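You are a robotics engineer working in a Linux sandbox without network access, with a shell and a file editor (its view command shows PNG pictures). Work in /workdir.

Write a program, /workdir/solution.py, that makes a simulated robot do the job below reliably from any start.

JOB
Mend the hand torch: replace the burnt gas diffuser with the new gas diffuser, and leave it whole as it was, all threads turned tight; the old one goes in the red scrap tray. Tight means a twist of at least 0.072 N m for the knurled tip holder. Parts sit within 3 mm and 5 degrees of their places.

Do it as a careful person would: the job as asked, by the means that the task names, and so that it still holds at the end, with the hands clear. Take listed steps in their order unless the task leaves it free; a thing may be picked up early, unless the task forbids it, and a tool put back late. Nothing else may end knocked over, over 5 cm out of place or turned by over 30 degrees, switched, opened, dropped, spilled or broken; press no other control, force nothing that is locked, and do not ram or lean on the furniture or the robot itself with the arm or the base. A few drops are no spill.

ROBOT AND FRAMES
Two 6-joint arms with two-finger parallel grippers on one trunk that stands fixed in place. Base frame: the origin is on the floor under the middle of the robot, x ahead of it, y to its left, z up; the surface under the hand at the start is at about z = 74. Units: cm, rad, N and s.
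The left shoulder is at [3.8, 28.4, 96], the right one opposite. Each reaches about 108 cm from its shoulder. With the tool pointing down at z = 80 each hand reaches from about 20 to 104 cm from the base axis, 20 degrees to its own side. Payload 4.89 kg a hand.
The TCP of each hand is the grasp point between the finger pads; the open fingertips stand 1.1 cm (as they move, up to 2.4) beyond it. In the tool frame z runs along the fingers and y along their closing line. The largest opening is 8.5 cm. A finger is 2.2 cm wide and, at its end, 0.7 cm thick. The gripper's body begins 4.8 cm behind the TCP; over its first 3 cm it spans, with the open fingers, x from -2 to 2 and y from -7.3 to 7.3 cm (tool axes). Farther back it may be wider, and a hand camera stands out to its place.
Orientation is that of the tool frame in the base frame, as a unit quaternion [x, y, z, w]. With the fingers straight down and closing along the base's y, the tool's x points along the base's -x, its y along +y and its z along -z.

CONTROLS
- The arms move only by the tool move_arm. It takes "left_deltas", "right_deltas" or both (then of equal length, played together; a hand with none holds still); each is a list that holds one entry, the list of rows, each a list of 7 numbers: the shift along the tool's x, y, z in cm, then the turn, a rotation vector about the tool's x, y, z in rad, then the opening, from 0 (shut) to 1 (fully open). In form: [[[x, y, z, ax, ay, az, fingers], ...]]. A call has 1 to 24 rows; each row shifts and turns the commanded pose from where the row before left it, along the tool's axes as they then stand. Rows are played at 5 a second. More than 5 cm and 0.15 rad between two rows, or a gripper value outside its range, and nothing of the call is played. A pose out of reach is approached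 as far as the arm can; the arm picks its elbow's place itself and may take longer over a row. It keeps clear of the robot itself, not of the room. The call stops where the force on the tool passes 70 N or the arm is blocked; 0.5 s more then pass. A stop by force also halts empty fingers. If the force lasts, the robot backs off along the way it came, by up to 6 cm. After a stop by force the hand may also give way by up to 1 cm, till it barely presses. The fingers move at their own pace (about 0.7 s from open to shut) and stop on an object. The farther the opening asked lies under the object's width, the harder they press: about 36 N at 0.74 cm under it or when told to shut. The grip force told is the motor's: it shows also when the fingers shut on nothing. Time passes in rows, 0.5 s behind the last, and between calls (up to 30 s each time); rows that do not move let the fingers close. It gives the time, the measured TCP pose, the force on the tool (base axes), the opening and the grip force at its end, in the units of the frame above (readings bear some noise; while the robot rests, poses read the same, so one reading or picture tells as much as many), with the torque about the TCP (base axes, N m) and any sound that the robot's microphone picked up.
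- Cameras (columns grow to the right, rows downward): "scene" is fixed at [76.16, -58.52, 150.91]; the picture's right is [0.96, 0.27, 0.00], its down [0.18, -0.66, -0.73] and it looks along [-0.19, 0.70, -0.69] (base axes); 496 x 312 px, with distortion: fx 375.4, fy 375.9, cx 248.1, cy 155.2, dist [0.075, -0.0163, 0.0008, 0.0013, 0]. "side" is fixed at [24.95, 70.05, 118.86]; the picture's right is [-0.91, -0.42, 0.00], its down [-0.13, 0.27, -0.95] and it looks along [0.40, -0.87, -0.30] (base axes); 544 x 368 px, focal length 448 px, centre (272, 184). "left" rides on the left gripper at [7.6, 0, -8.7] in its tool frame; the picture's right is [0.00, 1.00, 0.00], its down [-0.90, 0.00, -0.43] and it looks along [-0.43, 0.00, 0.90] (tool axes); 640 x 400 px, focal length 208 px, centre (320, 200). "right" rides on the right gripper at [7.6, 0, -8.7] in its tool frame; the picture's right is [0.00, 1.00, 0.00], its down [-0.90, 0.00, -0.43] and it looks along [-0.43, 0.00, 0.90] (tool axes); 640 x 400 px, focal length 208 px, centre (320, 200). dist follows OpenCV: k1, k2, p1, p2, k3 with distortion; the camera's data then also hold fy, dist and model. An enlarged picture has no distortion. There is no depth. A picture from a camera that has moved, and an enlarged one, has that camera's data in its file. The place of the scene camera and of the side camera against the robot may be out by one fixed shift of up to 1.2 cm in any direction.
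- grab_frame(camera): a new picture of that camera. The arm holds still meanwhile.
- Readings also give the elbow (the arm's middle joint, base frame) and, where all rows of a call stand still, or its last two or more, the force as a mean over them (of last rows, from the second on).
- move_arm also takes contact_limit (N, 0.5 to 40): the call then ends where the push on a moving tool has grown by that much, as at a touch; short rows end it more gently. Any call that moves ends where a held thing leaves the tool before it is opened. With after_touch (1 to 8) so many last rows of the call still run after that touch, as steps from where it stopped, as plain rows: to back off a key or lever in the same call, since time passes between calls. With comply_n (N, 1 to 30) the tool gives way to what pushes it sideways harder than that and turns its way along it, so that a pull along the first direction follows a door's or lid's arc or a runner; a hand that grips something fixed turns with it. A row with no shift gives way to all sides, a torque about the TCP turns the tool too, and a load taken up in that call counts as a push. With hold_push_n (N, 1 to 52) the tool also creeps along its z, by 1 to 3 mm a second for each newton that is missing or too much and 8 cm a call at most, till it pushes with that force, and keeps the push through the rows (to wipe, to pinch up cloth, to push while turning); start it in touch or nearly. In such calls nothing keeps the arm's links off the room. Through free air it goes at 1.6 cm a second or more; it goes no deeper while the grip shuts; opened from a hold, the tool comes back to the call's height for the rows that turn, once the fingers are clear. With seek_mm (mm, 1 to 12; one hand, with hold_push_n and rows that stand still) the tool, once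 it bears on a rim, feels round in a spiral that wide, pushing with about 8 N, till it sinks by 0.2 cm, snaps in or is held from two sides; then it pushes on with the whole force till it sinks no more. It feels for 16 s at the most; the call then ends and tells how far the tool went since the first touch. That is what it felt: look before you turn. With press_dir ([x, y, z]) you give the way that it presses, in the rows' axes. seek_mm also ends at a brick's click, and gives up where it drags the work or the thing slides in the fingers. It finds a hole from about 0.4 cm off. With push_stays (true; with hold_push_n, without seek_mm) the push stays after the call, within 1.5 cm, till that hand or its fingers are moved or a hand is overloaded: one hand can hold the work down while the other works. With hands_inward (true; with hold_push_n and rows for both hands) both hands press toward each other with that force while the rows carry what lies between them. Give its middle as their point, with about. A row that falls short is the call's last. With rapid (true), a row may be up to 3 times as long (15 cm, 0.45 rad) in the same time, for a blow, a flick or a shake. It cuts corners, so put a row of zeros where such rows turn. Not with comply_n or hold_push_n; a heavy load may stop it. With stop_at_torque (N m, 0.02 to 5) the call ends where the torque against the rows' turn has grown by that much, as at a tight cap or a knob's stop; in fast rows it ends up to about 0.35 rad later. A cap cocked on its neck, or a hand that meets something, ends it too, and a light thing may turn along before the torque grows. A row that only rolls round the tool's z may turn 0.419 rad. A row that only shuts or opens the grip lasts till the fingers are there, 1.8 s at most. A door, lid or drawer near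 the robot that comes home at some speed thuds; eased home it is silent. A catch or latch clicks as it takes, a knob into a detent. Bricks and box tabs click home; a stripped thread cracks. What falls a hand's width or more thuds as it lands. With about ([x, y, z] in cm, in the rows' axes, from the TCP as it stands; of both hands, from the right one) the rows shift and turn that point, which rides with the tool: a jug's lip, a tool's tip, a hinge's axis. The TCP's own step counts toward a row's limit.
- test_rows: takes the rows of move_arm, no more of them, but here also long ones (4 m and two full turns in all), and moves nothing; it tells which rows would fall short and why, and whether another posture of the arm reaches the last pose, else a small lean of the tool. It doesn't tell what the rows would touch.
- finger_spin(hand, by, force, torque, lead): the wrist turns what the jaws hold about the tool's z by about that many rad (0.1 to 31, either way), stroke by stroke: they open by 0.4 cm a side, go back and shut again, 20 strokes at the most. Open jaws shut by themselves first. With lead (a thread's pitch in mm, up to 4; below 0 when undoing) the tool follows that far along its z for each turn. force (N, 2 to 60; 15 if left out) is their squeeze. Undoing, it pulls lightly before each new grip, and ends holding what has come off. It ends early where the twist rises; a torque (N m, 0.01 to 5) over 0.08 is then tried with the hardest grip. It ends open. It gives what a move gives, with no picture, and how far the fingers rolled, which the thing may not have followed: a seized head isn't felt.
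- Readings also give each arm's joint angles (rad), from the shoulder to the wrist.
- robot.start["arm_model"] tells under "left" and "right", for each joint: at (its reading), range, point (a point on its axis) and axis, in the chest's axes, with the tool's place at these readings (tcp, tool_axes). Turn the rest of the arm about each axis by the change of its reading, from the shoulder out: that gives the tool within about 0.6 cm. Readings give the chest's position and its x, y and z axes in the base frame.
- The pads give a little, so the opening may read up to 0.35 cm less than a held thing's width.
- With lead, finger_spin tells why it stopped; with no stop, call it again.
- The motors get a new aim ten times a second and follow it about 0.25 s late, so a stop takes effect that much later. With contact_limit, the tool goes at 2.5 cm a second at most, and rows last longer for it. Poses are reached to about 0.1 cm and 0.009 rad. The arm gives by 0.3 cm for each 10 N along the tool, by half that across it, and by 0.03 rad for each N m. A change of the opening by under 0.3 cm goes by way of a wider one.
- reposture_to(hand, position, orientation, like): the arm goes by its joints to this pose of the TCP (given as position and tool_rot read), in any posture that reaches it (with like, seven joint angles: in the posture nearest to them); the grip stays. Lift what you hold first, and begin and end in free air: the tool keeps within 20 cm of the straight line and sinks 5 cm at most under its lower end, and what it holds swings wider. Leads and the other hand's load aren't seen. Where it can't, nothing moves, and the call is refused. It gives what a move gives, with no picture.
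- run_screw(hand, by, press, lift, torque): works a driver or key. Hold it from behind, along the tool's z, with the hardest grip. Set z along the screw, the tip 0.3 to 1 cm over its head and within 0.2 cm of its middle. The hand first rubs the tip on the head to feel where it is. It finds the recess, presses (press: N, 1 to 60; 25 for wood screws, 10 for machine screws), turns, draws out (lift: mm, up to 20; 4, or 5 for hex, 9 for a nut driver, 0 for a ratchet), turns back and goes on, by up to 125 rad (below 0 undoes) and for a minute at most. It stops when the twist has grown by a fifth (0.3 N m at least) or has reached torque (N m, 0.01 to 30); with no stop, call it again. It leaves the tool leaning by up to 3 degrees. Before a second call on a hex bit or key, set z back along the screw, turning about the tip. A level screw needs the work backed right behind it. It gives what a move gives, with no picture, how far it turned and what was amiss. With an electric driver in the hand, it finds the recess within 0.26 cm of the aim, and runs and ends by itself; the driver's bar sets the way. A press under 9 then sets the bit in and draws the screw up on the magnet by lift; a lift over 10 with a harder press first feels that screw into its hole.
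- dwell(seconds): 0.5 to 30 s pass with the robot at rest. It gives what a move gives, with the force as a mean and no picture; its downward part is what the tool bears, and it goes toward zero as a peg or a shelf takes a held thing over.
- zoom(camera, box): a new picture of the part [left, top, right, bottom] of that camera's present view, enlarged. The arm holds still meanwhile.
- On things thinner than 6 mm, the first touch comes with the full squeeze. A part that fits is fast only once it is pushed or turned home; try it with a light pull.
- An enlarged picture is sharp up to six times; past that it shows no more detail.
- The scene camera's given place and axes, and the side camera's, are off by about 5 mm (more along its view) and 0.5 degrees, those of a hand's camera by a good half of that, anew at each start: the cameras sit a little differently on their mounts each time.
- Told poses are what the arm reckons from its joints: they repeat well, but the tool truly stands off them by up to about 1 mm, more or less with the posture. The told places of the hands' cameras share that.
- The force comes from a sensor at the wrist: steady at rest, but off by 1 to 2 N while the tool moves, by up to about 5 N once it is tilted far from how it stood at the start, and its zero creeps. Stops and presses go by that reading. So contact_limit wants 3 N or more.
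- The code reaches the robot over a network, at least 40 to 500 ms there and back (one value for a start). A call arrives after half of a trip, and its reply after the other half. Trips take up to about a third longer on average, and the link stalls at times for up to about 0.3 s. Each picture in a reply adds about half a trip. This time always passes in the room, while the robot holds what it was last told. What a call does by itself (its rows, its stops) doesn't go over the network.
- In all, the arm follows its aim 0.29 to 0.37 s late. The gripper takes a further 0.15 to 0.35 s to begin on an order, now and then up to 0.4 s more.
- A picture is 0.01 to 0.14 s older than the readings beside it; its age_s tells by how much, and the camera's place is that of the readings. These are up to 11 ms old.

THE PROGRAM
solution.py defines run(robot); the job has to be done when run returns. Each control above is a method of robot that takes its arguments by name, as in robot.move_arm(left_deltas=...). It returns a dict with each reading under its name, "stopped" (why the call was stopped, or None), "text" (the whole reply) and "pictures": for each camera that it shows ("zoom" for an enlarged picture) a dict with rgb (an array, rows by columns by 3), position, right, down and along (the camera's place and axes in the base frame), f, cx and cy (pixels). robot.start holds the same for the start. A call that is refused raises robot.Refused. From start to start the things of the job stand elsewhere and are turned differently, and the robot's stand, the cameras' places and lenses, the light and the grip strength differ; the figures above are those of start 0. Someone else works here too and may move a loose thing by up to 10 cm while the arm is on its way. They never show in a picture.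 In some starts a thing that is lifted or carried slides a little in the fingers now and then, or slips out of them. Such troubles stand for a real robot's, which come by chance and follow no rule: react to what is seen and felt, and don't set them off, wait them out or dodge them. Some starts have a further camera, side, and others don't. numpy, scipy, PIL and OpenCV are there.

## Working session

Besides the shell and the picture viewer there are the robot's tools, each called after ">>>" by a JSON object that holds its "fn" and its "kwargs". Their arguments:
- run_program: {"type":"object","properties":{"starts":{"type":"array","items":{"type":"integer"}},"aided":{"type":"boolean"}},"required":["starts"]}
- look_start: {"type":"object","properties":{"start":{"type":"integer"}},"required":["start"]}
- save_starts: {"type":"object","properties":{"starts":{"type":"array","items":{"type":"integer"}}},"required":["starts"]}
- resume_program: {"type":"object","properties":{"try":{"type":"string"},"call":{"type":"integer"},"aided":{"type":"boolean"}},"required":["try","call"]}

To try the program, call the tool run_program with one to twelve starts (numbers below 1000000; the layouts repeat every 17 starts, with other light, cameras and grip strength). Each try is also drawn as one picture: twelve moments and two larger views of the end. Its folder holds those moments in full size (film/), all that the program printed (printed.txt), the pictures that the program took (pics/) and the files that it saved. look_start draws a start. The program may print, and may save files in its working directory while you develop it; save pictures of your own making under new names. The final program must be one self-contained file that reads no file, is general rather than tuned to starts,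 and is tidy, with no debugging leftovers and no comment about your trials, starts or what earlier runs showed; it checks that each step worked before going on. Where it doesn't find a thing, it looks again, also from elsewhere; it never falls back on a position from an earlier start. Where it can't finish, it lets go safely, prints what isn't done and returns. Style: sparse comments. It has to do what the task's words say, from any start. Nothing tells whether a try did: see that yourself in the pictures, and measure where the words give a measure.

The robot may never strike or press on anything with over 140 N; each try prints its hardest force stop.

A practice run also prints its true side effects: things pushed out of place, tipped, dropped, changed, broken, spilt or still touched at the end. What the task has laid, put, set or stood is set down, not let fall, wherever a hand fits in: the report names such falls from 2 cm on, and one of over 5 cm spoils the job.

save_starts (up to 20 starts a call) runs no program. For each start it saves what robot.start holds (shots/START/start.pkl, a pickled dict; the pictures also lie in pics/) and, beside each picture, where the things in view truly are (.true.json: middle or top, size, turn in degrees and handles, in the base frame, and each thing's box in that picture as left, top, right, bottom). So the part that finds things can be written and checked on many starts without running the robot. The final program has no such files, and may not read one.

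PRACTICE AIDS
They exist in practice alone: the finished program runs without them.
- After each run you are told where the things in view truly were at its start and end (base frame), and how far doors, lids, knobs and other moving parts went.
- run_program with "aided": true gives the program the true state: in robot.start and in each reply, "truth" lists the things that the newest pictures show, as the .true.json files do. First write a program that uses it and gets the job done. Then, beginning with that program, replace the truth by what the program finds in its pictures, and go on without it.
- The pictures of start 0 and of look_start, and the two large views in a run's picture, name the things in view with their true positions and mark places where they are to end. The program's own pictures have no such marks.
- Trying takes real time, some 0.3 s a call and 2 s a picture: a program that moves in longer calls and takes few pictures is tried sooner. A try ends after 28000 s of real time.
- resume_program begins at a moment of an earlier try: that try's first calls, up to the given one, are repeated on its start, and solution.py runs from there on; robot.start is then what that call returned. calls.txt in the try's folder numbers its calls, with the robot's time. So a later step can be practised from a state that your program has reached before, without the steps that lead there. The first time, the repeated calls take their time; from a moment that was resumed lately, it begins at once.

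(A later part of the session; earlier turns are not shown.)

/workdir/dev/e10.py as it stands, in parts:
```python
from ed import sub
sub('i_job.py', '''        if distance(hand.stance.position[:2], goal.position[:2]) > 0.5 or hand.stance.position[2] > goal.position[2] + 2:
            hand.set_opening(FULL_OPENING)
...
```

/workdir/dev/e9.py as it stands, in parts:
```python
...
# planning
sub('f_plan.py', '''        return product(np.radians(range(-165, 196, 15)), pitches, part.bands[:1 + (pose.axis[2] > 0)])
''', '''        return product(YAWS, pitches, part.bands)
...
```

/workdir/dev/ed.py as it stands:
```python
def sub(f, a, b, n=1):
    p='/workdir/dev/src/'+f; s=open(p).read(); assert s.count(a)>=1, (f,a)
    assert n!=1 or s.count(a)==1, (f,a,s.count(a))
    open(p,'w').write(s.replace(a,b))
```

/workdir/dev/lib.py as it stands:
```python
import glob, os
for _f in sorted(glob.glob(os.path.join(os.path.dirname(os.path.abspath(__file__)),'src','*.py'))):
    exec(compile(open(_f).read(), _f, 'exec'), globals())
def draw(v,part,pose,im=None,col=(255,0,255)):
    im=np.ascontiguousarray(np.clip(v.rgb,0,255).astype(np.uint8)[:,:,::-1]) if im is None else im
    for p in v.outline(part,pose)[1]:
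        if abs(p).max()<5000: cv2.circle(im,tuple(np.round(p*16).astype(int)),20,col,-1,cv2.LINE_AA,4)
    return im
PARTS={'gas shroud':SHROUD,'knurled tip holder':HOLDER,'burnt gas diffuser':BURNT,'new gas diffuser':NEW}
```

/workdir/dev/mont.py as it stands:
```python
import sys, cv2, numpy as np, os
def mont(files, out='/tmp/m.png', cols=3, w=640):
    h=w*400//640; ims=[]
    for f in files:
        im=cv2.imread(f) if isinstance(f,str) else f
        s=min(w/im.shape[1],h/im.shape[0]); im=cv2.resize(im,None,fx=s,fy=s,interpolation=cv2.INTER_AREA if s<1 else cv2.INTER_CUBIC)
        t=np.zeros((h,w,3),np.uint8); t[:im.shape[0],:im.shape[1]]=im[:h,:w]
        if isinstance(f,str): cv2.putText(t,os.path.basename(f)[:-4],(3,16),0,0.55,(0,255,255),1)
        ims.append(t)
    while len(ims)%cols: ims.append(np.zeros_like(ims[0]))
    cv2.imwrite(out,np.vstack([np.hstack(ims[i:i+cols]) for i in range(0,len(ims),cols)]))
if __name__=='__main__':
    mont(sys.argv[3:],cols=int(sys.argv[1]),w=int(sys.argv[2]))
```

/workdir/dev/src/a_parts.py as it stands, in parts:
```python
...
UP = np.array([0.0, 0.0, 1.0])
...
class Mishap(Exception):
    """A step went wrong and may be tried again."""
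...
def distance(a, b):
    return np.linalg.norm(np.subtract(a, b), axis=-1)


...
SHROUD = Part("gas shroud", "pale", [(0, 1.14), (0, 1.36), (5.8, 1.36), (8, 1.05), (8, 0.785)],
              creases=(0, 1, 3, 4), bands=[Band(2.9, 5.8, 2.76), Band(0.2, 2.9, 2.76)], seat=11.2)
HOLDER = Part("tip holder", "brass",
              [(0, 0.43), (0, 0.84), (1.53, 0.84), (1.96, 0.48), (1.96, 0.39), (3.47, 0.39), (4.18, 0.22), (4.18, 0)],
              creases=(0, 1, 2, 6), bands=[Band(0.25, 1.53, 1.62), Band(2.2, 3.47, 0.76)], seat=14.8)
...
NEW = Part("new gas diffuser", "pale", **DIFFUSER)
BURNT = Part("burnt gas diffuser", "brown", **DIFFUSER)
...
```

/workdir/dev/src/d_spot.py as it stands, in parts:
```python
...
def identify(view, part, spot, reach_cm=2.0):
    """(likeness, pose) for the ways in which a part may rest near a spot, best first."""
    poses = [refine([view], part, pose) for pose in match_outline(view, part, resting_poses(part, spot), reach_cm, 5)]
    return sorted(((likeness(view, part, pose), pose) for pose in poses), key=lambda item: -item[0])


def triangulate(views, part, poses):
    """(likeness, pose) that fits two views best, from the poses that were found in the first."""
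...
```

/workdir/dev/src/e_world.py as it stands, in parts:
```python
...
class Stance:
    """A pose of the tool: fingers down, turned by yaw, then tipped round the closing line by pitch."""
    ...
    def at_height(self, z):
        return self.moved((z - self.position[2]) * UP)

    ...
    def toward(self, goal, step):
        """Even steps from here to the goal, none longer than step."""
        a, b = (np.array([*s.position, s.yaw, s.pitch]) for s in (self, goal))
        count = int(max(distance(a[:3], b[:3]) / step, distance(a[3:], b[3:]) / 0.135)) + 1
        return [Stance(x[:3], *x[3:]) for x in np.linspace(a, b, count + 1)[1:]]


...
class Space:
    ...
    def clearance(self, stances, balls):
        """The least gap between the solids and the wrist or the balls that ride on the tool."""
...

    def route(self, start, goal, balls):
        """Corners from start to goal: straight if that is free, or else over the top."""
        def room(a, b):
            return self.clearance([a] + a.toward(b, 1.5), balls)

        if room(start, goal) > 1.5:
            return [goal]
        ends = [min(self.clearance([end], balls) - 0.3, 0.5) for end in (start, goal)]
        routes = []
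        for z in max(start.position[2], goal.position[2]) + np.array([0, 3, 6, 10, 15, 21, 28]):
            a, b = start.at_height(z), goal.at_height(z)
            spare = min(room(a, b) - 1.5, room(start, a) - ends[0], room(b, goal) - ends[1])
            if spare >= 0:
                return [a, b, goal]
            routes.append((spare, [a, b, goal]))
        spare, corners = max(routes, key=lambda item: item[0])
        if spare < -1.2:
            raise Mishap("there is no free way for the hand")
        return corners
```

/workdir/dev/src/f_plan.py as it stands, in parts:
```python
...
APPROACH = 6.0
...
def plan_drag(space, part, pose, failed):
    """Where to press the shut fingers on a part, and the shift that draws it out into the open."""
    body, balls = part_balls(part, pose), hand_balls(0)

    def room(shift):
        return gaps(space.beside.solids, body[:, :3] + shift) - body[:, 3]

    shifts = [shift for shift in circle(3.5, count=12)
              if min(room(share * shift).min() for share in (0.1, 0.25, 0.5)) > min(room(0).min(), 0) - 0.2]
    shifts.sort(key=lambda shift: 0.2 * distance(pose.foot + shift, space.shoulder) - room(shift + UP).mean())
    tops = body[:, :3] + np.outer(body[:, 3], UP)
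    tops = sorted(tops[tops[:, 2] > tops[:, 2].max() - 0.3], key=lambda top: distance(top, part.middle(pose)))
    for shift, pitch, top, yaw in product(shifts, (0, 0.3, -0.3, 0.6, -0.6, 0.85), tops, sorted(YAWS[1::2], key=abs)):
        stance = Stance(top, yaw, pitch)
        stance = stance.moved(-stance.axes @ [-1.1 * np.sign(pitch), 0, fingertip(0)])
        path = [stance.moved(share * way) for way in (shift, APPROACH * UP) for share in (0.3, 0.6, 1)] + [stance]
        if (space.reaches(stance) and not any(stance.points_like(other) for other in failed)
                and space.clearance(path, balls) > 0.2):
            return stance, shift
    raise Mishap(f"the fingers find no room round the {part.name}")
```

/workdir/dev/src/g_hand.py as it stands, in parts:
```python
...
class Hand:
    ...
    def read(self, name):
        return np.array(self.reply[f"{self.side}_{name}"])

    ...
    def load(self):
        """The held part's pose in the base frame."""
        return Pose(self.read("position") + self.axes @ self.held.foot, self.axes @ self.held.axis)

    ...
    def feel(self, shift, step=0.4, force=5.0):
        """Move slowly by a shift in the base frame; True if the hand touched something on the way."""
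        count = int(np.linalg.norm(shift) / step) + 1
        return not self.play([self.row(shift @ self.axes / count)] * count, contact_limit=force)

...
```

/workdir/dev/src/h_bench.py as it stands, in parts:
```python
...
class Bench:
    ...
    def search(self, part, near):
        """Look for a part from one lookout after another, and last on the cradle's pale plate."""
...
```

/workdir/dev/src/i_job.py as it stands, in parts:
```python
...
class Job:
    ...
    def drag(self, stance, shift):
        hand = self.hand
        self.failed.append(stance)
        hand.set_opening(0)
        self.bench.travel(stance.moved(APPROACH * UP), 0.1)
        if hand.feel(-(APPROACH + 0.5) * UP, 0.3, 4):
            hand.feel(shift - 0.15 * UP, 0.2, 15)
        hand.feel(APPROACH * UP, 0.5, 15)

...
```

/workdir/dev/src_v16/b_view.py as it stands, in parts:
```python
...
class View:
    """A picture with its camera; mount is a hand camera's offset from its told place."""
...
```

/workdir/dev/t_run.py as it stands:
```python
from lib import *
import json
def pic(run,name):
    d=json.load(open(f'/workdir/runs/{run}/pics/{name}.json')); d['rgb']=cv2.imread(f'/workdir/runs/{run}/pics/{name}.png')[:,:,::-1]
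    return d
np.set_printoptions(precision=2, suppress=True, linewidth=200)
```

>>> {"fn": "resume_program", "kwargs": {"try": "017_start7", "call": 166, "aided": true}}

```text
start 7: the program ran to its end; ended at 532 s after 59 calls; force stops 0; side effects: none; picture: runs/018_start7/film.png
truly, at the start (base frame, cm): new gas diffuser middle [63.9, -13.6, 75.8], turned 28.0 degrees; gas shroud middle [75.5, 0.0, 89.2], turned -90.0 degrees; red scrap tray top [63.7, 12.0, 74.4], turned -90.0 degrees; scrap tray middle [63.7, 12.0, 75.2], turned -90.0 degrees
truly, at the end (base frame, cm): new gas diffuser middle [81.7, 11.5, 75.0], turned 106.0 degrees; knurled tip holder middle [56.0, -10.0, 76.1], turned -63.0 degrees; gas shroud middle [74.0, -11.9, 78.0], turned -90.0 degrees; burnt gas diffuser middle [63.6, 11.9, 75.4], turned -89.0 degrees; red scrap tray top [63.7, 12.0, 74.4], turned -90.0 degrees
11.39 74.03] 0.84 [81.58 11.46 75.02] [-0.   -0.01  1.  ]
[418 #16]  triangulate new gas diffuser 0.82 [81.59 11.46 75.02] [-0.01 -0.01  1.  ] truth (array([81.7, 11.5, 75. ]), 0)
[418 #16] located new gas diffuser [81.59 11.46 75.02] [0. 0. 1.]
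[418 #16]  DRAG [81.93 11.46 79.03] 3.14 0.3 [-0.  -3.5  0. ]
Trouble: there is no free way for the hand.
[431 #21]   identify new gas diffuser [81.59 11.46 74.03] 0.84 [81.58 11.45 75.02] [-0.01 -0.    1.  ]
[434 #23]  triangulate new gas diffuser 0.79 [81.59 11.46 75.03] [-0.01 -0.01  1.  ] truth (array([81.7, 11.5, 75. ]), 0)
[434 #23] located new gas diffuser [81.59 11.46 75.03] [0. 0. 1.]
[434 #23]  DRAG [81.93 11.46 79.04] 0.0 -0.3 [-0.  -3.5  0. ]
[457 #29]   identify new gas diffuser [81.59 11.46 74.03] 0.86 [81.58 11.49 75.01] [-0.01 -0.    1.  ]
[460 #31]  triangulate new gas diffuser 0.83 [81.59 11.5  74.97] [-0.01 -0.01  1.  ] truth (array([81.7, 11.5, 75. ]), 0)
[460 #31] located new gas diffuser [81.59 11.5  74.97] [0. 0. 1.]
Trouble: the fingers find no room round the new gas diffuser.
[471 #35]   identify new gas diffuser [81.59 11.5  74.03] 0.86 [81.58 11.46 75.02] [-0.01 -0.    1.  ]
[474 #37]  triangulate new gas diffuser 0.8 [81.59 11.47 75.03] [-0.01 -0.01  1.  ] truth (array([81.7, 11.5, 75. ]), 0)
[474 #37] located new gas diffuser [81.59 11.47 75.03] [0. 0. 1.]
Trouble: the fingers find no room round the new gas diffuser.
[486 #41]   identify new gas diffuser [81.59 11.47 74.03] 0.88 [81.58 11.49 75.02] [-0.01 -0.    1.  ]
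[489 #43]  triangulate new gas diffuser 0.84 [81.6  11.51 74.97] [-0.   -0.01  1.  ] truth (array([81.7, 11.5, 75. ]), 0)
[489 #43] located new gas diffuser [81.6  11.51 74.97] [0. 0. 1.]
Trouble: the fingers find no room round the new gas diffuser.
[499 #47]   identify new gas diffuser [81.6  11.51 74.03] 0.86 [81.58 11.47 75.01] [-0.01 -0.01  1.  ]
[502 #49]  triangulate new gas diffuser 0.81 [81.59 11.48 75.  ] [-0.01 -0.01  1.  ] truth (array([81.7, 11.5, 75. ]), 0)
[502 #49] located new gas diffuser [81.59 11.48 75.  ] [0. 0. 1.]
Trouble: the fingers find no room round the new gas diffuser.
[513 #53]   identify new gas diffuser [81.59 11.48 74.03] 0.87 [81.6  11.47 75.02] [-0. -0.  1.]
[520 #56]  triangulate new gas diffuser 0.82 [81.57 11.44 75.12] [-0.  0.  1.] truth (array([81.7, 11.5, 75. ]), 0)
[520 #56] located new gas diffuser [81.57 11.44 75.12] [0. 0. 1.]
Trouble: the fingers find no room round the new gas diffuser.
RESULT False 135.0
[529 #58] STEP <lambda>
```

```bash
cd /workdir/dev; python3 - <<'E'
from ed import sub
s=open('src/e_world.py').read()
a=s.index('    def route(self')
s=s[:a]+'''    def route(self, start, goal, balls):
        """Corners from start to goal: straight, over the top, or turning in the middle of the arm's range."""
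        def room(*corners):
            return min(self.clearance([a] + a.toward(b, 1.5), balls) for a, b in zip(corners, corners[1:]))

        if room(start, goal) > 1.5:
            return [goal]
        ends = [np.clip(self.clearance([end], balls) - 0.3, -3, 0.5) for end in (start, goal)]
        routes = []
        for detour, rise in product((False, True), (0, 3, 6, 10, 15, 21, 28)):
            z = max(start.position[2], goal.position[2]) + rise
            middle = np.array([*self.shoulder[:2] + [48, 32], z])
            turning = [Stance(middle, end.yaw, end.pitch) for end in (start, goal)] * detour
            way = [start.at_height(z), *turning, goal.at_height(z)]
            spare = min(room(*way) - 1.5, room(start, way[0]) - ends[0], room(way[-1], goal) - ends[1])
            if spare >= 0:
                return way + [goal]
            routes.append((spare - 0.3 * detour, way + [goal]))
        spare, corners = max(routes, key=lambda item: item[0])
        if spare < -1.2:
            raise Mishap("there is no free way for the hand")
        return corners
'''
open('src/e_world.py','w').write(s)
sub('f_plan.py','''    tops = body[:, :3] + np.outer(body[:, 3], UP)
    tops = sorted(tops[tops[:, 2] > tops[:, 2].max() - 0.3], key=lambda top: distance(top, part.middle(pose)))
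''','''    tops = body[:, :3] + np.outer(body[:, 3] * (1 - 0.4 * abs(pose.axis[2])), UP)
    tops = sorted(tops[tops[:, 2] > tops[:, 2].max() - 0.3], key=lambda top: distance(top, part.middle(pose)))
''')
sub('i_job.py','hand.feel(-(APPROACH + 0.5) * UP, 0.3, 4)','hand.feel(-(APPROACH + 1) * UP, 0.3, 4)')
E
./build.sh debug.py resume.py
```

```text
1689 ../solution.py
```

>>> {"fn": "resume_program", "kwargs": {"try": "017_start7", "call": 166, "aided": true}}

```text
start 7: the program ran to its end; ended at 567 s after 73 calls; force stops 0; side effects: none; picture: runs/019_start7/film.png
truly, at the start (base frame, cm): new gas diffuser middle [63.9, -13.6, 75.8], turned 28.0 degrees; gas shroud middle [75.5, 0.0, 89.2], turned -90.0 degrees; red scrap tray top [63.7, 12.0, 74.4], turned -90.0 degrees; scrap tray middle [63.7, 12.0, 75.2], turned -90.0 degrees
truly, at the end (base frame, cm): new gas diffuser middle [81.6, 11.8, 75.0], turned 109.0 degrees; knurled tip holder middle [56.0, -10.0, 76.1], turned -63.0 degrees; gas shroud middle [74.0, -11.9, 78.0], turned -90.0 degrees; burnt gas diffuser middle [63.6, 11.9, 75.4], turned -89.0 degrees; red scrap tray top [63.7, 12.0, 74.4], turned -90.0 degrees
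 -0.01  1.  ] truth (array([81.6, 11.7, 75. ]), 0)
[458 #30] located new gas diffuser [81.56 11.68 75.  ] [0. 0. 1.]
[458 #30]  DRAG [81.9  11.68 78.62] 0.0 -0.3 [-0.  -3.5  0. ]
[470 #32]      move_arm {'contact_limit': 4} p [81.85 11.7  78.6 ] F [ 0.5 -0.1  1.6] M [0.   0.11 0.  ] o 0.0 stopped in row 23 (right hand): touch [] {}
[482 #36]   identify new gas diffuser [81.56 11.68 74.03] 0.86 [81.53 11.7  75.03] [-0.01 -0.    1.  ]
[485 #38]  triangulate new gas diffuser 0.82 [81.53 11.71 75.05] [-0.01 -0.01  1.  ] truth (array([81.6, 11.8, 75. ]), 0)
[485 #38] located new gas diffuser [81.53 11.71 75.05] [0. 0. 1.]
Trouble: the fingers find no room round the new gas diffuser.
[495 #42]   identify new gas diffuser [81.53 11.71 74.03] 0.87 [81.52 11.71 75.04] [-0.01 -0.    1.  ]
[498 #44]  triangulate new gas diffuser 0.78 [81.55 11.73 75.  ] [-0.01 -0.01  1.  ] truth (array([81.6, 11.8, 75. ]), 0)
[498 #44] located new gas diffuser [81.55 11.73 75.  ] [0. 0. 1.]
Trouble: the fingers find no room round the new gas diffuser.
[507 #48]   identify new gas diffuser [81.55 11.73 74.03] 0.85 [81.53 11.71 75.04] [-0.01 -0.    1.  ]
[510 #50]  triangulate new gas diffuser 0.81 [81.54 11.72 75.03] [-0.01 -0.01  1.  ] truth (array([81.6, 11.8, 75. ]), 0)
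[510 #50] located new gas diffuser [81.54 11.72 75.03] [0. 0. 1.]
Trouble: the fingers find no room round the new gas diffuser.
[520 #54]   identify new gas diffuser [81.54 11.72 74.03] 0.86 [81.51 11.72 75.04] [-0.01 -0.01  1.  ]
[523 #56]  triangulate new gas diffuser 0.8 [81.53 11.74 75.  ] [-0.01 -0.01  1.  ] truth (array([81.6, 11.8, 75. ]), 0)
[523 #56] located new gas diffuser [81.53 11.74 75.  ] [0. 0. 1.]
Trouble: the fingers find no room round the new gas diffuser.
[532 #60]   identify new gas diffuser [81.53 11.74 74.03] 0.86 [81.51 11.73 75.04] [-0.01 -0.01  1.  ]
[539 #63]  triangulate new gas diffuser 0.81 [81.49 11.7  75.12] [-0.01 -0.    1.  ] truth (array([81.6, 11.8, 75. ]), 0)
[539 #63] located new gas diffuser [81.49 11.7  75.12] [0. 0. 1.]
Trouble: the fingers find no room round the new gas diffuser.
[549 #67]   identify new gas diffuser [81.49 11.7  74.03] 0.84 [81.5  11.67 75.03] [-0.  0.  1.]
[555 #70]  triangulate new gas diffuser 0.8 [81.5  11.68 75.09] [-0.01  0.    1.  ] truth (array([81.6, 11.8, 75. ]), 0)
[555 #70] located new gas diffuser [81.5  11.68 75.09] [0. 0. 1.]
Trouble: the fingers find no room round the new gas diffuser.
RESULT False 169.60000000000002
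[564 #72] STEP <lambda>
```

>>> {"fn": "resume_program", "kwargs": {"try": "017_start10", "call": 577, "aided": true}}

```text
start 10: the program ran to its end; ended at 1867 s after 290 calls; force stops 0; side effects: none; picture: runs/020_start10/film.png
truly, at the start (base frame, cm): new gas diffuser middle [45.0, -0.8, 75.0], turned -167.0 degrees; gas shroud middle [65.5, -5.0, 89.2], turned -90.0 degrees; red scrap tray top [53.7, 7.0, 74.4], turned -90.0 degrees; leaflet middle [80.7, -13.9, 87.3], turned -91.0 degrees
truly, at the end (base frame, cm): new gas diffuser middle [45.9, -6.0, 75.0], turned -67.0 degrees; knurled tip holder middle [46.0, -34.0, 76.1], turned 3.0 degrees; gas shroud middle [70.7, -10.4, 75.4], turned -2.0 degrees; burnt gas diffuser middle [53.4, 6.9, 75.4], turned -90.0 degrees; red scrap tray top [53.7, 7.0, 74.4], turned -90.0 degrees; leaflet middle [81.3, -14.0, 87.3], turned -92.0 degrees
  75.49] [-0.08 -1.    0.03]
[1775 #254]   identify gas shroud [ 71.16 -10.33  74.12] 0.35 [ 71.38 -10.33  75.52] [-0.05 -1.   -0.08]
[1779 #256]   look {'cradle': (65.6, -5.0, 90), 'tray': (53.8, 7.0, 270), 'peg plate': (55.0, -14.0, 90), 'leaflet': (71.6, -13.4, -2)}
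[1779 #257]   identify gas shroud [ 68.5  -13.5   74.12] 0.5 [ 70.47 -10.88  76.27] [-0.07 -0.99  0.14]
[1779 #258]   identify gas shroud [ 56.5  -23.25  74.12] 0.0 [ 56.15 -19.15  76.15] [-0.01  1.   -0.04]
[1779 #259]   identify gas shroud [ 52.5  -19.5   74.92] 0.0 [ 56.18 -18.97  76.35] [0.01 0.99 0.12]
[1788 #261]   identify gas shroud [ 70.47 -10.88  74.12] 0.55 [ 70.71 -10.26  75.54] [ 0.01 -0.99 -0.14]
[1793 #263]  triangulate gas shroud 0.72 [ 70.73 -10.39  75.46] [-0.03 -1.   -0.  ] truth (array([ 70.7, -10.4,  75.4]), 90)
[1793 #263] located gas shroud [ 70.73 -10.39  75.46] [-0.03 -1.   -0.  ]
Trouble: the fingers find no room round the gas shroud.
[1808 #267]   identify gas shroud [ 70.73 -10.39  74.12] 0.54 [ 71.25 -10.56  75.33] [-0.04 -0.99  0.11]
[1811 #269]  triangulate gas shroud 0.41 [ 71.26 -10.54  75.33] [-0.05 -0.99  0.09] truth (array([ 70.7, -10.4,  75.4]), 90)
[1814 #271]   look {'cradle': (65.6, -5.0, 90), 'tray': (53.8, 7.0, 270), 'peg plate': (55.0, -14.0, 90), 'leaflet': (71.6, -13.4, -2)}
[1814 #272]   identify gas shroud [ 70.   -10.25  74.12] 0.57 [ 70.72 -10.32  75.45] [0.03 1.   0.02]
[1814 #273]   identify gas shroud [68.5  -9.75 74.12] 0.46 [ 71.2  -10.32  75.5 ] [-0.02 -1.   -0.03]
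[1821 #275]   identify gas shroud [ 70.72 -10.32  74.12] 0.37 [ 70.92 -10.42  75.52] [ 0.04 -1.    0.09]
[1825 #277]  triangulate gas shroud 0.51 [ 70.74 -10.3   75.54] [0.01 1.   0.08] truth (array([ 70.7, -10.4,  75.4]), 90)
[1827 #279]   identify gas shroud [ 71.2  -10.32  74.12] 0.49 [ 70.98 -10.42  75.35] [ 0.03  1.   -0.01]
[1831 #281]  triangulate gas shroud 0.8 [ 70.72 -10.41  75.51] [-0.03 -1.    0.01] truth (array([ 70.7, -10.4,  75.4]), 90)
[1831 #281] located gas shroud [ 70.72 -10.41  75.51] [-0.03 -1.    0.01]
Trouble: the fingers find no room round the gas shroud.
[1847 #285]   identify gas shroud [ 70.72 -10.41  74.12] 0.82 [ 70.73 -10.4   75.44] [-0.03 -1.   -0.02]
[1850 #287]  triangulate gas shroud 0.73 [ 70.75 -10.39  75.43] [-0.03 -1.   -0.  ] truth (array([ 70.7, -10.4,  75.4]), 90)
[1850 #287] located gas shroud [ 70.75 -10.39  75.43] [-0.03 -1.   -0.  ]
Trouble: the fingers find no room round the gas shroud.
RESULT False 750.3
[1864 #289] STEP <lambda>
```

```bash
cd /workdir/runs; grep -v " look \|identify\|triang" 019_start7/printed.txt | cut -c1-200 | head -14; echo; grep -v " look \|identify\|triang" 020_start10/printed.txt | cut -c1-200 | head -50; sed -n 1,40p 019_start7/calls.txt | tr '\n' ';'; cd 020_start10; python3 ../../dev/mont.py 3 520 $(ls d*_tri.jpg | head -9)
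```

```text
CASE 017_start7 166 new gas diffuser
[410 #11]  grip new gas diffuser False 1.16 0.0 at [75.43 -0.03 89.55] -0.0 0.01 held 
[423 #20] located new gas diffuser [81.6  11.47 74.99] [0. 0. 1.]
[423 #20]  DRAG [81.94 11.47 78.61] 3.14 0.3 [-0.  -3.5  0. ]
[444 #24]      move_arm {'contact_limit': 4} p [81.91 11.51 78.58] F [ 0.  -0.8  2.8] M [0.06 0.09 0.01] o 0.0 stopped in row 23 (right hand): touch [] {}
[458 #30] located new gas diffuser [81.56 11.68 75.  ] [0. 0. 1.]
[458 #30]  DRAG [81.9  11.68 78.62] 0.0 -0.3 [-0.  -3.5  0. ]
[470 #32]      move_arm {'contact_limit': 4} p [81.85 11.7  78.6 ] F [ 0.5 -0.1  1.6] M [0.   0.11 0.  ] o 0.0 stopped in row 23 (right hand): touch [] {}
[485 #38] located new gas diffuser [81.53 11.71 75.05] [0. 0. 1.]
Trouble: the fingers find no room round the new gas diffuser.
[498 #44] located new gas diffuser [81.55 11.73 75.  ] [0. 0. 1.]
Trouble: the fingers find no room round the new gas diffuser.
[510 #50] located new gas diffuser [81.54 11.72 75.03] [0. 0. 1.]
Trouble: the fingers find no room round the new gas diffuser.

CASE 017_start10 577 gas shroud
[1132 #13]  grip gas shroud False 1.92 0.1 at [65.54 -5.09 90.5 ] -0.0 -0.0 held 
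[1184 #40] located gas shroud [ 70.38 -10.91  75.61] [-0.08 -0.99 -0.08]
[1184 #40]  DRAG [ 70.38 -10.91  79.33] 0.0 0 [-1.75 -3.03  0.  ]
[1203 #43]      move_arm {'contact_limit': 4} p [ 70.43 -10.85  79.38] F [0.4 0.8 0.7] M [-0.05  0.03  0.02] o 0.0 stopped in row 23 (right hand): touch [] {}
[1231 #57] located gas shroud [ 70.47 -10.89  75.61] [-0.07 -1.   -0.06]
[1231 #57]  DRAG [ 70.42 -11.68  79.29] 2.09 0 [-0.  -3.5  0. ]
[1251 #60]      move_arm {'contact_limit': 4} p [ 70.5  -11.64  79.35] F [0.5 0.8 0.6] M [ 0.01  0.03 -0.01] o 0.0 stopped in row 24 (right hand): touch [] {}
[1302 #84] located gas shroud [ 70.56 -10.85  75.63] [-0.05 -1.   -0.05]
[1302 #84]  DRAG [ 70.48 -12.43  79.27] 0.52 0 [-0.  -3.5  0. ]
[1321 #87]      move_arm {'contact_limit': 4} p [ 70.56 -12.4   79.25] F [0.3 0.9 0.7] M [-0.1   0.03  0.  ] o 0.0 stopped in row 24 (right hand): touch [] {}
[1334 #93] located gas shroud [ 70.58 -10.77  75.56] [-0.06 -1.   -0.02]
[1334 #93]  DRAG [ 70.45 -13.15  79.16] -0.52 0 [-0.  -3.5  0. ]
[1348 #95]      move_arm {'contact_limit': 4} p [ 70.45 -13.18  79.21] F [-0.3  0.5  0.4] M [-0.05 -0.05 -0.01] o 0.0 stopped in row 24 (right hand): touch [] {}
Trouble: the gas shroud is hemmed in.
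[1365 #103] located gas shroud [ 70.59 -10.78  75.63] [-0.06 -1.   -0.02]
[1365 #103]  DRAG [ 70.76 -10.49  79.59] -2.09 0.3 [-0.  -3.5  0. ]
[1381 #106]      move_arm {'contact_limit': 4} p [ 70.8  -10.58  79.48] F [ 1.4  1.1 -0.1] M [-0.08  0.17  0.01] o 0.0 stopped in row 24 (right hand): touch [] {}
[1426 #132] located gas shroud [ 70.64 -10.82  75.52] [-0.04 -1.   -0.08]
[1426 #132]  DRAG [ 70.81 -10.52  79.46] 1.05 -0.3 [-1.75 -3.03  0.  ]
[1442 #134]      move_arm {'contact_limit': 4} p [ 70.83 -10.5   79.47] F [1.2 0.3 0.6] M [-0.04  0.15  0.03] o 0.0 stopped in row 23 (right hand): touch [] {}
[1457 #140] located gas shroud [ 70.62 -10.78  75.67] [-0.05 -1.   -0.03]
[1457 #140]  DRAG [ 70.91 -11.58  79.6 ] 3.14 0.3 [-0.  -3.5  0. ]
[1475 #143]      move_arm {'contact_limit': 4} p [ 70.78 -11.52  79.45] F [0. 1. 0.] M [-0.12 -0.05 -0.04] o 0.0 stopped in row 24 (right hand): touch [] {}
[1522 #167] located gas shroud [ 70.73 -10.66  75.51] [-0.03 -1.    0.  ]
[1522 #167]  DRAG [ 70.97 -12.08  79.49] -2.62 0.3 [-0.  -3.5  0. ]
[1540 #169]      move_arm {'contact_limit': 4} p [ 71.   -12.09  79.44] F [-0.4  1.1  1.1] M [-0.13 -0.02 -0.03] o 0.0 stopped in row 23 (right hand): touch [] {}
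Trouble: the gas shroud is hemmed in.
[1586 #192] located gas shroud [ 70.75 -10.64  75.41] [-0.03 -1.    0.  ]
[1586 #192]  DRAG [ 70.94 -14.    79.2 ] 2.62 0.3 [-0.  -3.5  0. ]
[1607 #196]      move_arm {'contact_limit': 4} p [ 71.   -14.    79.21] F [ 0.2  0.8 -0.3] M [-0.09  0.01 -0.04] o 0.0 stopped in row 23 (right hand): touch [] {}
[1640 #213] located gas shroud [ 70.74 -10.42  75.47] [-0.04 -1.    0.  ]
[1640 #213]  DRAG [ 70.31 -11.44  79.43] 0.52 -0.6 [-0.  -3.5  0. ]
[1655 #215]      move_arm {'contact_limit': 4} p [ 70.3  -11.46  79.43] F [1.2 0.9 0.2] M [-0.02  0.03 -0.02] o 0.0 stopped in row 23 (right hand): touch [] {}
[1668 #221] located gas shroud [ 70.72 -10.43  75.44] [-0.04 -1.   -0.  ]
[1668 #221]  DRAG [ 70.15 -13.61  79.2 ] 0.0 -0.6 [-0.  -3.5  0. ]
[1685 #223]      move_arm {'contact_limit': 4} p [ 70.23 -13.58  79.26] F [0.2 1.3 0.3] M [-0.13 -0.08 -0.09] o 0.0 stopped in row 24 (right hand): touch [] {}
[1698 #229] located gas shroud [ 70.73 -10.42  75.42] [-0.03 -1.    0.  ]
[1698 #229]  DRAG [ 70.19 -11.35  79.19] -2.09 0.85 [-0.  -3.5  0. ]
[1714 #231]      move_arm {'contact_limit': 4} p [ 70.22 -11.52  79.24] F [ 1.5  0.3 -0.4] M [0.1  0.09 0.13] o 0.0 stopped in row 23 (right hand): touch [] {}
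Trouble: the gas shroud is hemmed in.
[1734 #239] located gas shroud [ 70.75 -10.44  75.5 ] [-0.03 -1.    0.  ]
[1734 #239]  DRAG [ 69.8  -11.78  79.27] -2.62 0.85 [-0.  -3.5  0. ]
[1751 #242]      move_arm {'contact_limit': 4} p [ 69.81 -11.78  79.25] F [ 1.2  1.  -0.8] M [-0.02 -0.08 -0.06] o 0.0 stopped in row 24 (right hand): touch [] {}
[1793 #263] located gas shroud [ 70.73 -10.39  75.46] [-0.03 -1.   -0.  ]
Trouble: the fingers find no room round the gas shroud.
[1831 #281] located gas shroud [ 70.72 -10.41  75.51] [-0.03 -1.    0.01]
Trouble: the fingers find no room round the gas shroud.
[1850 #287] located gas shroud [ 70.75 -10.39  75.43] [-0.03 -1.   -0.  ]
Trouble: the fingers find no room round the gas shroud.
1 2.5 s move_arm;2 9.0 s move_arm;3 9.1 s grab_frame;4 11.0 s move_arm;5 11.0 s grab_frame;6 13.2 s move_arm;7 13.2 s grab_frame;8 15.1 s move_arm;9 15.2 s zoom;10 16.7 s move_arm;11 16.8 s zoom;12 18.7 s move_arm;13 18.8 s zoom;14 22.5 s move_arm;15 22.6 s zoom;16 28.1 s move_arm;17 29.0 s move_arm;18 29.0 s zoom;19 32.4 s move_arm;20 32.4 s zoom;21 41.0 s move_arm;22 41.1 s grab_frame;23 42.8 s zoom;24 45.4 s move_arm;25 45.4 s zoom;26 47.6 s move_arm;27 47.7 s zoom;28 49.5 s move_arm;29 52.4 s move_arm;30 53.5 s move_arm;31 54.5 s move_arm;32 55.6 s move_arm;33 56.6 s move_arm;34 60.1 s move_arm;35 61.2 s move_arm;36 63.1 s move_arm;37 64.9 s move_arm;38 66.8 s move_arm;39 66.9 s grab_frame;40 72.7 s move_arm;
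```

View /tmp/m.png

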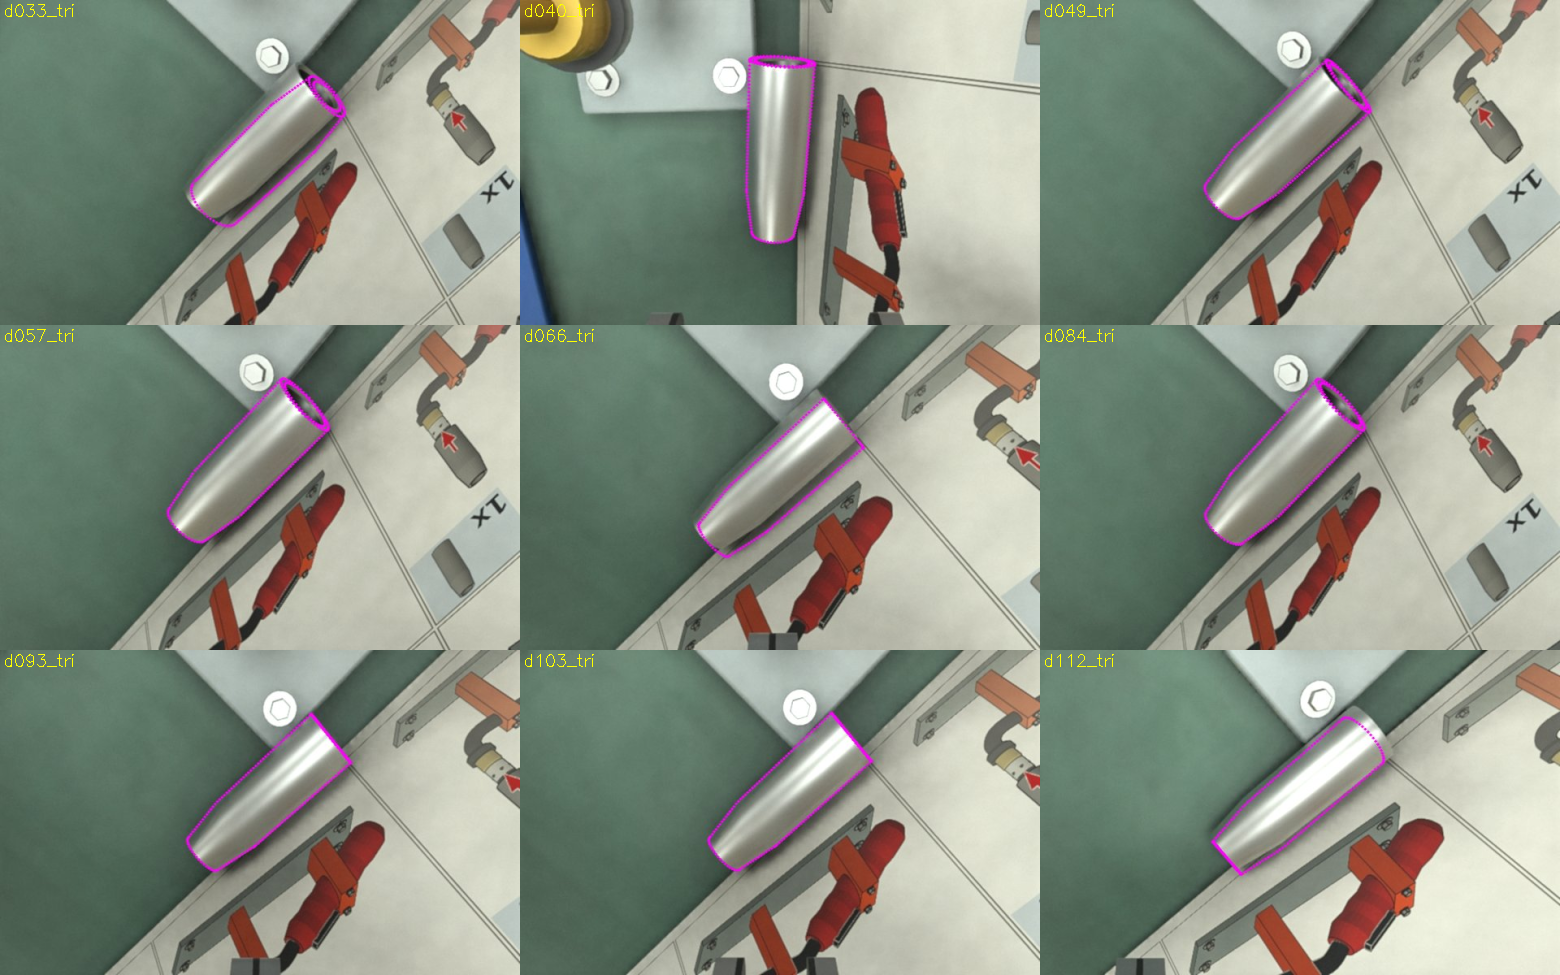

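```bash
cd /workdir/dev; cat mk_held.py; ls ../runs/020_start10/pics | tail -4; grep -c zoom ../runs/020_start10/calls.txt; ls ../runs/020_start10/pics | grep -c zoom.png; python3 -c "
import json;print(json.load(open('/workdir/runs/020_start10/pics/'+sorted(__import__('os').listdir('/workdir/runs/020_start10/pics'))[-2])))"; du -sh ../runs; df -h /workdir | tail -1
```

```text
from t_run import *
import re, pickle, glob, os
NUM=r'[-+]?\d+\.?\d*(?:e[-+]?\d+)?'
def arr(s): return np.array([float(x) for x in re.findall(NUM,s)])
BY={p.name:p for p in (SHROUD,HOLDER,NEW,BURNT)}
out=[]
import sys
for run in sys.argv[1:]:
    calls=[l.split() for l in open(f'/workdir/runs/{run}/calls.txt') if l[0].isdigit()]
    zc=[int(c[0]) for c in calls if c[3]=='zoom']
    zp=sorted([os.path.basename(p)[:-5] for p in glob.glob(f'/workdir/runs/{run}/pics/*_zoom.json')],key=lambda s:int(s.split('_')[0]))
    print(run,len(zc),len(zp))
    if len(zc)!=len(zp): continue
    z=dict(zip(zc,zp)); mount=None
    for l in open(f'/workdir/runs/{run}/printed.txt'):
        if '] mount' in l:
            g=re.findall(r'\[([^\]]*)\]',l); mount=np.concatenate([arr(g[2]),arr(g[3])/1000])
        m=re.match(r'\[\d+ #(\d+)\]\s+held (.*?) (\d\.\d+) prior .*truth \(array\(\[(.*?)\]\), (\d+)\) seen \[(.*?)\] shift \[(.*?)\] axis \[(.*?)\] was \[(.*?)\]',l)
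        if m:
            n=int(m[1]); d=pic(run,z[n]); v=View(d,mount)
            axes=Rotation.from_matrix(v.told[1]@CAMERA_AXES.T).as_matrix()
            part=BY[m[2]]; seen=arr(m[6]); mid=seen-axes@arr(m[7]); ax=unit(axes@arr(m[9]))
            out.append(dict(run=run,n=n,pic=z[n],mount=mount,axes=axes,part=m[2],mid=mid,axis=ax,truth=arr(m[4]),tilt=int(m[5]),seen=seen,score=float(m[3])))
pickle.dump(out,open('held.pkl','wb')); print(len(out))
918_zoom.json
918_zoom.png
920_zoom.json
920_zoom.png
208
101
{'position': [66.53, -6.05, 99.08], 'right': [0.7154, 0.6987, -0.0035], 'down': [0.6311, -0.6442, 0.4322], 'along': [0.2997, -0.3114, -0.9018], 'f': 641.1, 'cx': 320.0, 'cy': 326.2, 'age_s': 0.042}
1000M	../runs
/dev/vda        252G  2.5G   79G   3% /
```

```bash
cd /workdir/dev; cat > mk_pairs.py <<'E'
from t_run import *
import re, pickle, glob, os, sys
NUM=r'[-+]?\d+\.?\d*(?:e[-+]?\d+)?'
def arr(s): return np.array([float(x) for x in re.findall(NUM,s)])
out=[]
for run in sys.argv[1:]:
    zp=sorted([os.path.basename(p)[:-5] for p in glob.glob(f'/workdir/runs/{run}/pics/*_zoom.json')],key=lambda s:int(s.split('_')[0]))
    calls=[l.split() for l in open(f'/workdir/runs/{run}/calls.txt') if l[0].isdigit()]
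    text=open(f'/workdir/runs/{run}/printed.txt').read(); off=0; mount=None
    m=re.search(r'CASE (\S+) (\d+)',text)
    if m:
        off=int(m[2]); l=[l for l in open(f'/workdir/runs/{m[1]}/printed.txt') if '] mount' in l][0]; text=l+text
    zc=[int(c[0])-off for c in calls if c[3]=='zoom' and int(c[0])>off]
    if len(zc)!=len(zp): print(run,'mismatch',len(zc),len(zp)); continue
    z=dict(zip(zc,zp)); full=sorted(glob.glob(f'/workdir/runs/{run}/pics/*_right.json'))[0]
    gain=View(pic(run,os.path.basename(full)[:-5])).gain
    for l in text.split('\n'):
        if '] mount' in l:
            g=re.findall(r'\[([^\]]*)\]',l); mount=np.concatenate([arr(g[2]),arr(g[3])/1000])
        m=re.match(r'\[\d+ #(\d+)\]\s+identify (.*?) \[(.*?)\]',l)
        if m: first=(int(m[1]),arr(m[3]))
        m=re.match(r'\[\d+ #(\d+)\]\s+triangulate (.*?) (\d\.\d+) \[(.*?)\] \[(.*?)\] truth \(array\(\[(.*?)\]\), (\d+)\)',l)
        if m: out.append(dict(run=run,a=z[first[0]],b=z[int(m[1])],n=int(m[1]),spot=first[1],mount=mount,gain=gain,part=m[2],score=float(m[3]),mid=arr(m[4]),axis=arr(m[5]),truth=arr(m[6]),tilt=int(m[7])))
pickle.dump(out,open('pairs.pkl','wb')); print(len(out))
import collections
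C=collections.Counter()
for c in out:
    there=distance(c['truth'][:2],c['spot'][:2])<3.5; err=distance(c['truth'],c['mid'])
    k=(c['part'],'there' if there else 'absent','acc' if c['score']>.55 else 'rej','ok' if err<.3 else 'off'); C[k]+=1
    if k[2:]==('acc','off'): print(c['run'],c['n'],c['part'],c['score'],c['mid'],c['axis'],c['truth'],c['tilt'])
for k in sorted(C): print(k,C[k])
E
python3 mk_pairs.py $(cd ../runs; ls -d 015_* 016_* 017_* 019_* 020_*)
```

```text
352
('burnt gas diffuser', 'there', 'acc', 'ok') 23
('gas shroud', 'absent', 'rej', 'off') 21
('gas shroud', 'there', 'acc', 'ok') 77
('gas shroud', 'there', 'rej', 'off') 24
('gas shroud', 'there', 'rej', 'ok') 8
('new gas diffuser', 'absent', 'rej', 'off') 16
('new gas diffuser', 'there', 'acc', 'ok') 78
('new gas diffuser', 'there', 'rej', 'off') 1
('tip holder', 'there', 'acc', 'ok') 97
('tip holder', 'there', 'rej', 'off') 4
('tip holder', 'there', 'rej', 'ok') 3
```

```bash
cd /workdir/dev; cat > t_pairs.py <<'E'
import os; os.environ['OMP_NUM_THREADS']='1'; os.environ['OPENBLAS_NUM_THREADS']='1'
from t_run import *
import pickle, sys, time, collections
from multiprocessing import Pool
cv2.setNumThreads(1)
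BY={p.name:p for p in (SHROUD,HOLDER,NEW,BURNT)}
D=pickle.load(open('pairs.pkl','rb'))
hard=[c for c in D if c['score']<.66 and c['part']!='x']; easy=[c for c in D if c['score']>=.66][::8]
def base(V,part,spot):
    m=identify(V[0],part,spot,1.5+.2*part.length)
    return m[0][0],triangulate(V,part,[p for _,p in m[:3]])
def both(V,part,spot):
    m=identify(V[0],part,spot,1.5+.2*part.length); r=triangulate(V,part,[p for _,p in m[:3]])
    if r[0]<.7:
        m2=identify(V[1],part,spot,1.5+.2*part.length); r=max(r,triangulate(V[::-1],part,[p for _,p in m2[:3]]),key=lambda x:x[0])
    return m[0][0],r
def one(c):
    V=[View(pic(c['run'],n),c['mount'],c['gain']) for n in (c['a'],c['b'])]; part=BY[c['part']]; t=time.process_time()
    first,(s,p)=globals()[sys.argv[1]](V,part,c['spot'])
    return first,s,distance(part.middle(p),c['truth']),time.process_time()-t,np.degrees(np.arccos(np.clip(p.axis[2],-1,1)))
if __name__=='__main__':
    cs=hard+easy; R=Pool(2).map(one,cs,1); C=collections.Counter()
    for c,(first,s,err,t,tilt) in zip(cs,R):
        there=distance(c['truth'][:2],c['spot'][:2])<3.5
        k=(c['part'],'there' if there else 'absent','acc' if s>.55 else 'rej','ok' if err<.3 else 'off'); C[k]+=1
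        if len(sys.argv)>2 and (k[2:]==('acc','off') or k[1:3]==('there','rej')): print(c['run'],c['n'],c['part'],round(first,2),round(s,2),'err',round(err,2),'tilt',round(tilt),c['tilt'])
    for k in sorted(C): print(k,C[k])
    print('cpu',np.mean([r[3] for r in R]))
E
time python3 t_pairs.py base; time python3 t_pairs.py both v
```

```text
('burnt gas diffuser', 'there', 'acc', 'ok') 4
('gas shroud', 'absent', 'rej', 'off') 21
('gas shroud', 'there', 'acc', 'ok') 18
('gas shroud', 'there', 'rej', 'off') 27
('gas shroud', 'there', 'rej', 'ok') 4
('new gas diffuser', 'absent', 'rej', 'off') 16
('new gas diffuser', 'there', 'acc', 'ok') 9
('new gas diffuser', 'there', 'rej', 'off') 1
('tip holder', 'there', 'acc', 'ok') 21
cpu 1.295029439082645
017_start0 660 gas shroud 0.36 0.35 err 0.14 tilt 86 90
017_start0 688 gas shroud 0.36 0.39 err 0.16 tilt 85 90
017_start10 597 gas shroud 0.42 0.36 err 0.78 tilt 78 95
017_start10 601 gas shroud 0.46 0.4 err 0.75 tilt 97 95
017_start10 632 gas shroud 0.37 0.34 err 0.33 tilt 92 95
017_start12 326 gas shroud 0.4 0.49 err 0.39 tilt 94 89
017_start12 685 gas shroud 0.48 0.37 err 1.35 tilt 94 90
017_start4 406 new gas diffuser 0.5 0.49 err 3.83 tilt 103 0
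017_start7 806 gas shroud 0.49 0.4 err 0.31 tilt 83 90
020_start10 33 gas shroud 0.38 0.35 err 0.62 tilt 79 95
020_start10 121 gas shroud 0.35 0.36 err 0.46 tilt 84 91
020_start10 125 gas shroud 0.45 0.41 err 0.7 tilt 91 91
020_start10 159 gas shroud 0.38 0.39 err 0.15 tilt 86 90
020_start10 185 gas shroud 0.36 0.36 err 0.54 tilt 87 90
017_start7 784 gas shroud 0.54 0.43 err 0.18 tilt 88 90
('burnt gas diffuser', 'there', 'acc', 'ok') 4
('gas shroud', 'absent', 'rej', 'off') 21
('gas shroud', 'there', 'acc', 'ok') 35
('gas shroud', 'there', 'rej', 'off') 10
('gas shroud', 'there', 'rej', 'ok') 4
('new gas diffuser', 'absent', 'rej', 'off') 16
('new gas diffuser', 'there', 'acc', 'ok') 9
('new gas diffuser', 'there', 'rej', 'off') 1
('tip holder', 'there', 'acc', 'ok') 21
cpu 2.028134198694215
real	1m33.700s
user	2m40.487s
sys	0m1.675s

real	2m7.741s
user	4m9.401s
sys	0m0.843s
```

```bash
cd /workdir/dev; cat > t_pv.py <<'E'
import sys; sys.argv=sys.argv[:1]
from t_pairs import *
from mont import mont
ims=[]
for run,n in (('017_start10',597),('017_start12',685),('020_start10',33),('017_start0',660)):
    c=[c for c in D if c['run']==run and c['n']==n][0]; part=BY[c['part']]
    V=[View(pic(c['run'],n),c['mount'],c['gain']) for n in (c['a'],c['b'])]
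    print(run,n,c['spot'],c['truth'])
    for v in V:
        m=identify(v,part,c['spot'],3.1); im=draw(v,part,m[0][1]); ims.append(im)
        print('   ',[(round(s,2),*part.middle(p).round(1).tolist(),round(np.degrees(np.arctan2(p.axis[1],p.axis[0]))),round(p.axis[2],2)) for s,p in m])
mont(ims,cols=4,w=480)
E
python3 t_pv.py | sed 's/np.float64//g'
```

```text
017_start10 597 [ 70.88 -10.98  74.12] [ 70.3 -10.9  75.5]
    [((0.42), 70.9, -10.8, 75.5, -93, (-0.13)), ((0.38), 70.6, -11.0, 76.4, 85, (0.19)), ((0.33), 70.6, -11.0, 75.5, -91, (0.06)), ((0.27), 70.9, -10.8, 75.5, 86, (0.17)), ((0.26), 70.8, -10.9, 75.5, 90, (0.05))]
    [((0.34), 70.9, -10.8, 76.4, -96, (0.28)), ((0.33), 70.7, -11.0, 75.5, -90, (-0.09)), ((0.32), 70.9, -10.7, 76.1, 90, (-0.16)), ((0.32), 70.7, -10.8, 75.5, 91, (0.01)), ((0.31), 71.0, -10.7, 76.3, -95, (0.17))]
017_start12 685 [ 78.01 -21.97  74.01] [ 78.  -22.   75.4]
    [((0.48), 78.1, -22.2, 75.2, 180, (-0.08)), ((0.31), 77.8, -22.3, 76.0, 179, (-0.39)), ((0.28), 77.8, -22.0, 76.0, -176, (-0.4)), ((0.27), 77.8, -22.2, 76.2, 5, (0.01)), ((0.23), 77.7, -22.2, 76.3, 0, (0.41))]
    [((0.39), 77.9, -22.5, 75.4, -179, (0.2)), ((0.37), 78.0, -22.3, 75.3, 7, (-0.07)), ((0.34), 78.0, -22.4, 75.3, 173, (-0.03)), ((0.34), 78.1, -22.9, 76.4, -176, (0.19)), ((0.32), 78.1, -22.6, 75.4, -5, (0.1))]
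020_start10 33 [ 70.31 -10.58  74.12] [ 70.3 -10.9  75.5]
    [((0.38), 70.6, -11.0, 76.4, 85, (0.18)), ((0.37), 70.9, -10.9, 75.5, -94, (-0.1)), ((0.32), 70.6, -11.0, 75.5, -91, (0.08)), ((0.3), 70.8, -10.9, 75.6, 91, (-0.07)), ((0.23), 71.0, -10.9, 75.5, 87, (0.13))]
    [((0.38), 70.9, -10.9, 75.5, 87, (-0.05)), ((0.36), 70.9, -10.7, 76.0, 88, (-0.16)), ((0.35), 70.8, -10.7, 76.4, 84, (0.17)), ((0.34), 70.7, -10.9, 75.5, -97, (-0.05)), ((0.25), 70.8, -10.9, 76.4, -96, (0.47))]
017_start0 660 [64.26 -2.63 74.66] [64.3 -2.5 76.1]
    [((0.36), 62.6, -0.4, 76.7, -89, (-0.23)), ((0.32), 62.4, -0.4, 77.0, 95, (0.3)), ((0.29), 62.4, -0.4, 77.0, 92, (0.27)), ((0.29), 67.2, -0.3, 76.1, 94, (0.02)), ((0.26), 62.4, -0.6, 77.0, -94, (0.22))]
    [((0.35), 64.9, -2.4, 76.7, 89, (-0.16)), ((0.31), 64.5, -2.2, 77.0, -90, (0.05)), ((0.31), 65.0, -2.2, 76.9, -95, (0.09)), ((0.28), 64.6, -2.2, 76.6, 81, (-0.09)), ((0.22), 65.1, -2.3, 77.0, -91, (0.16))]
```

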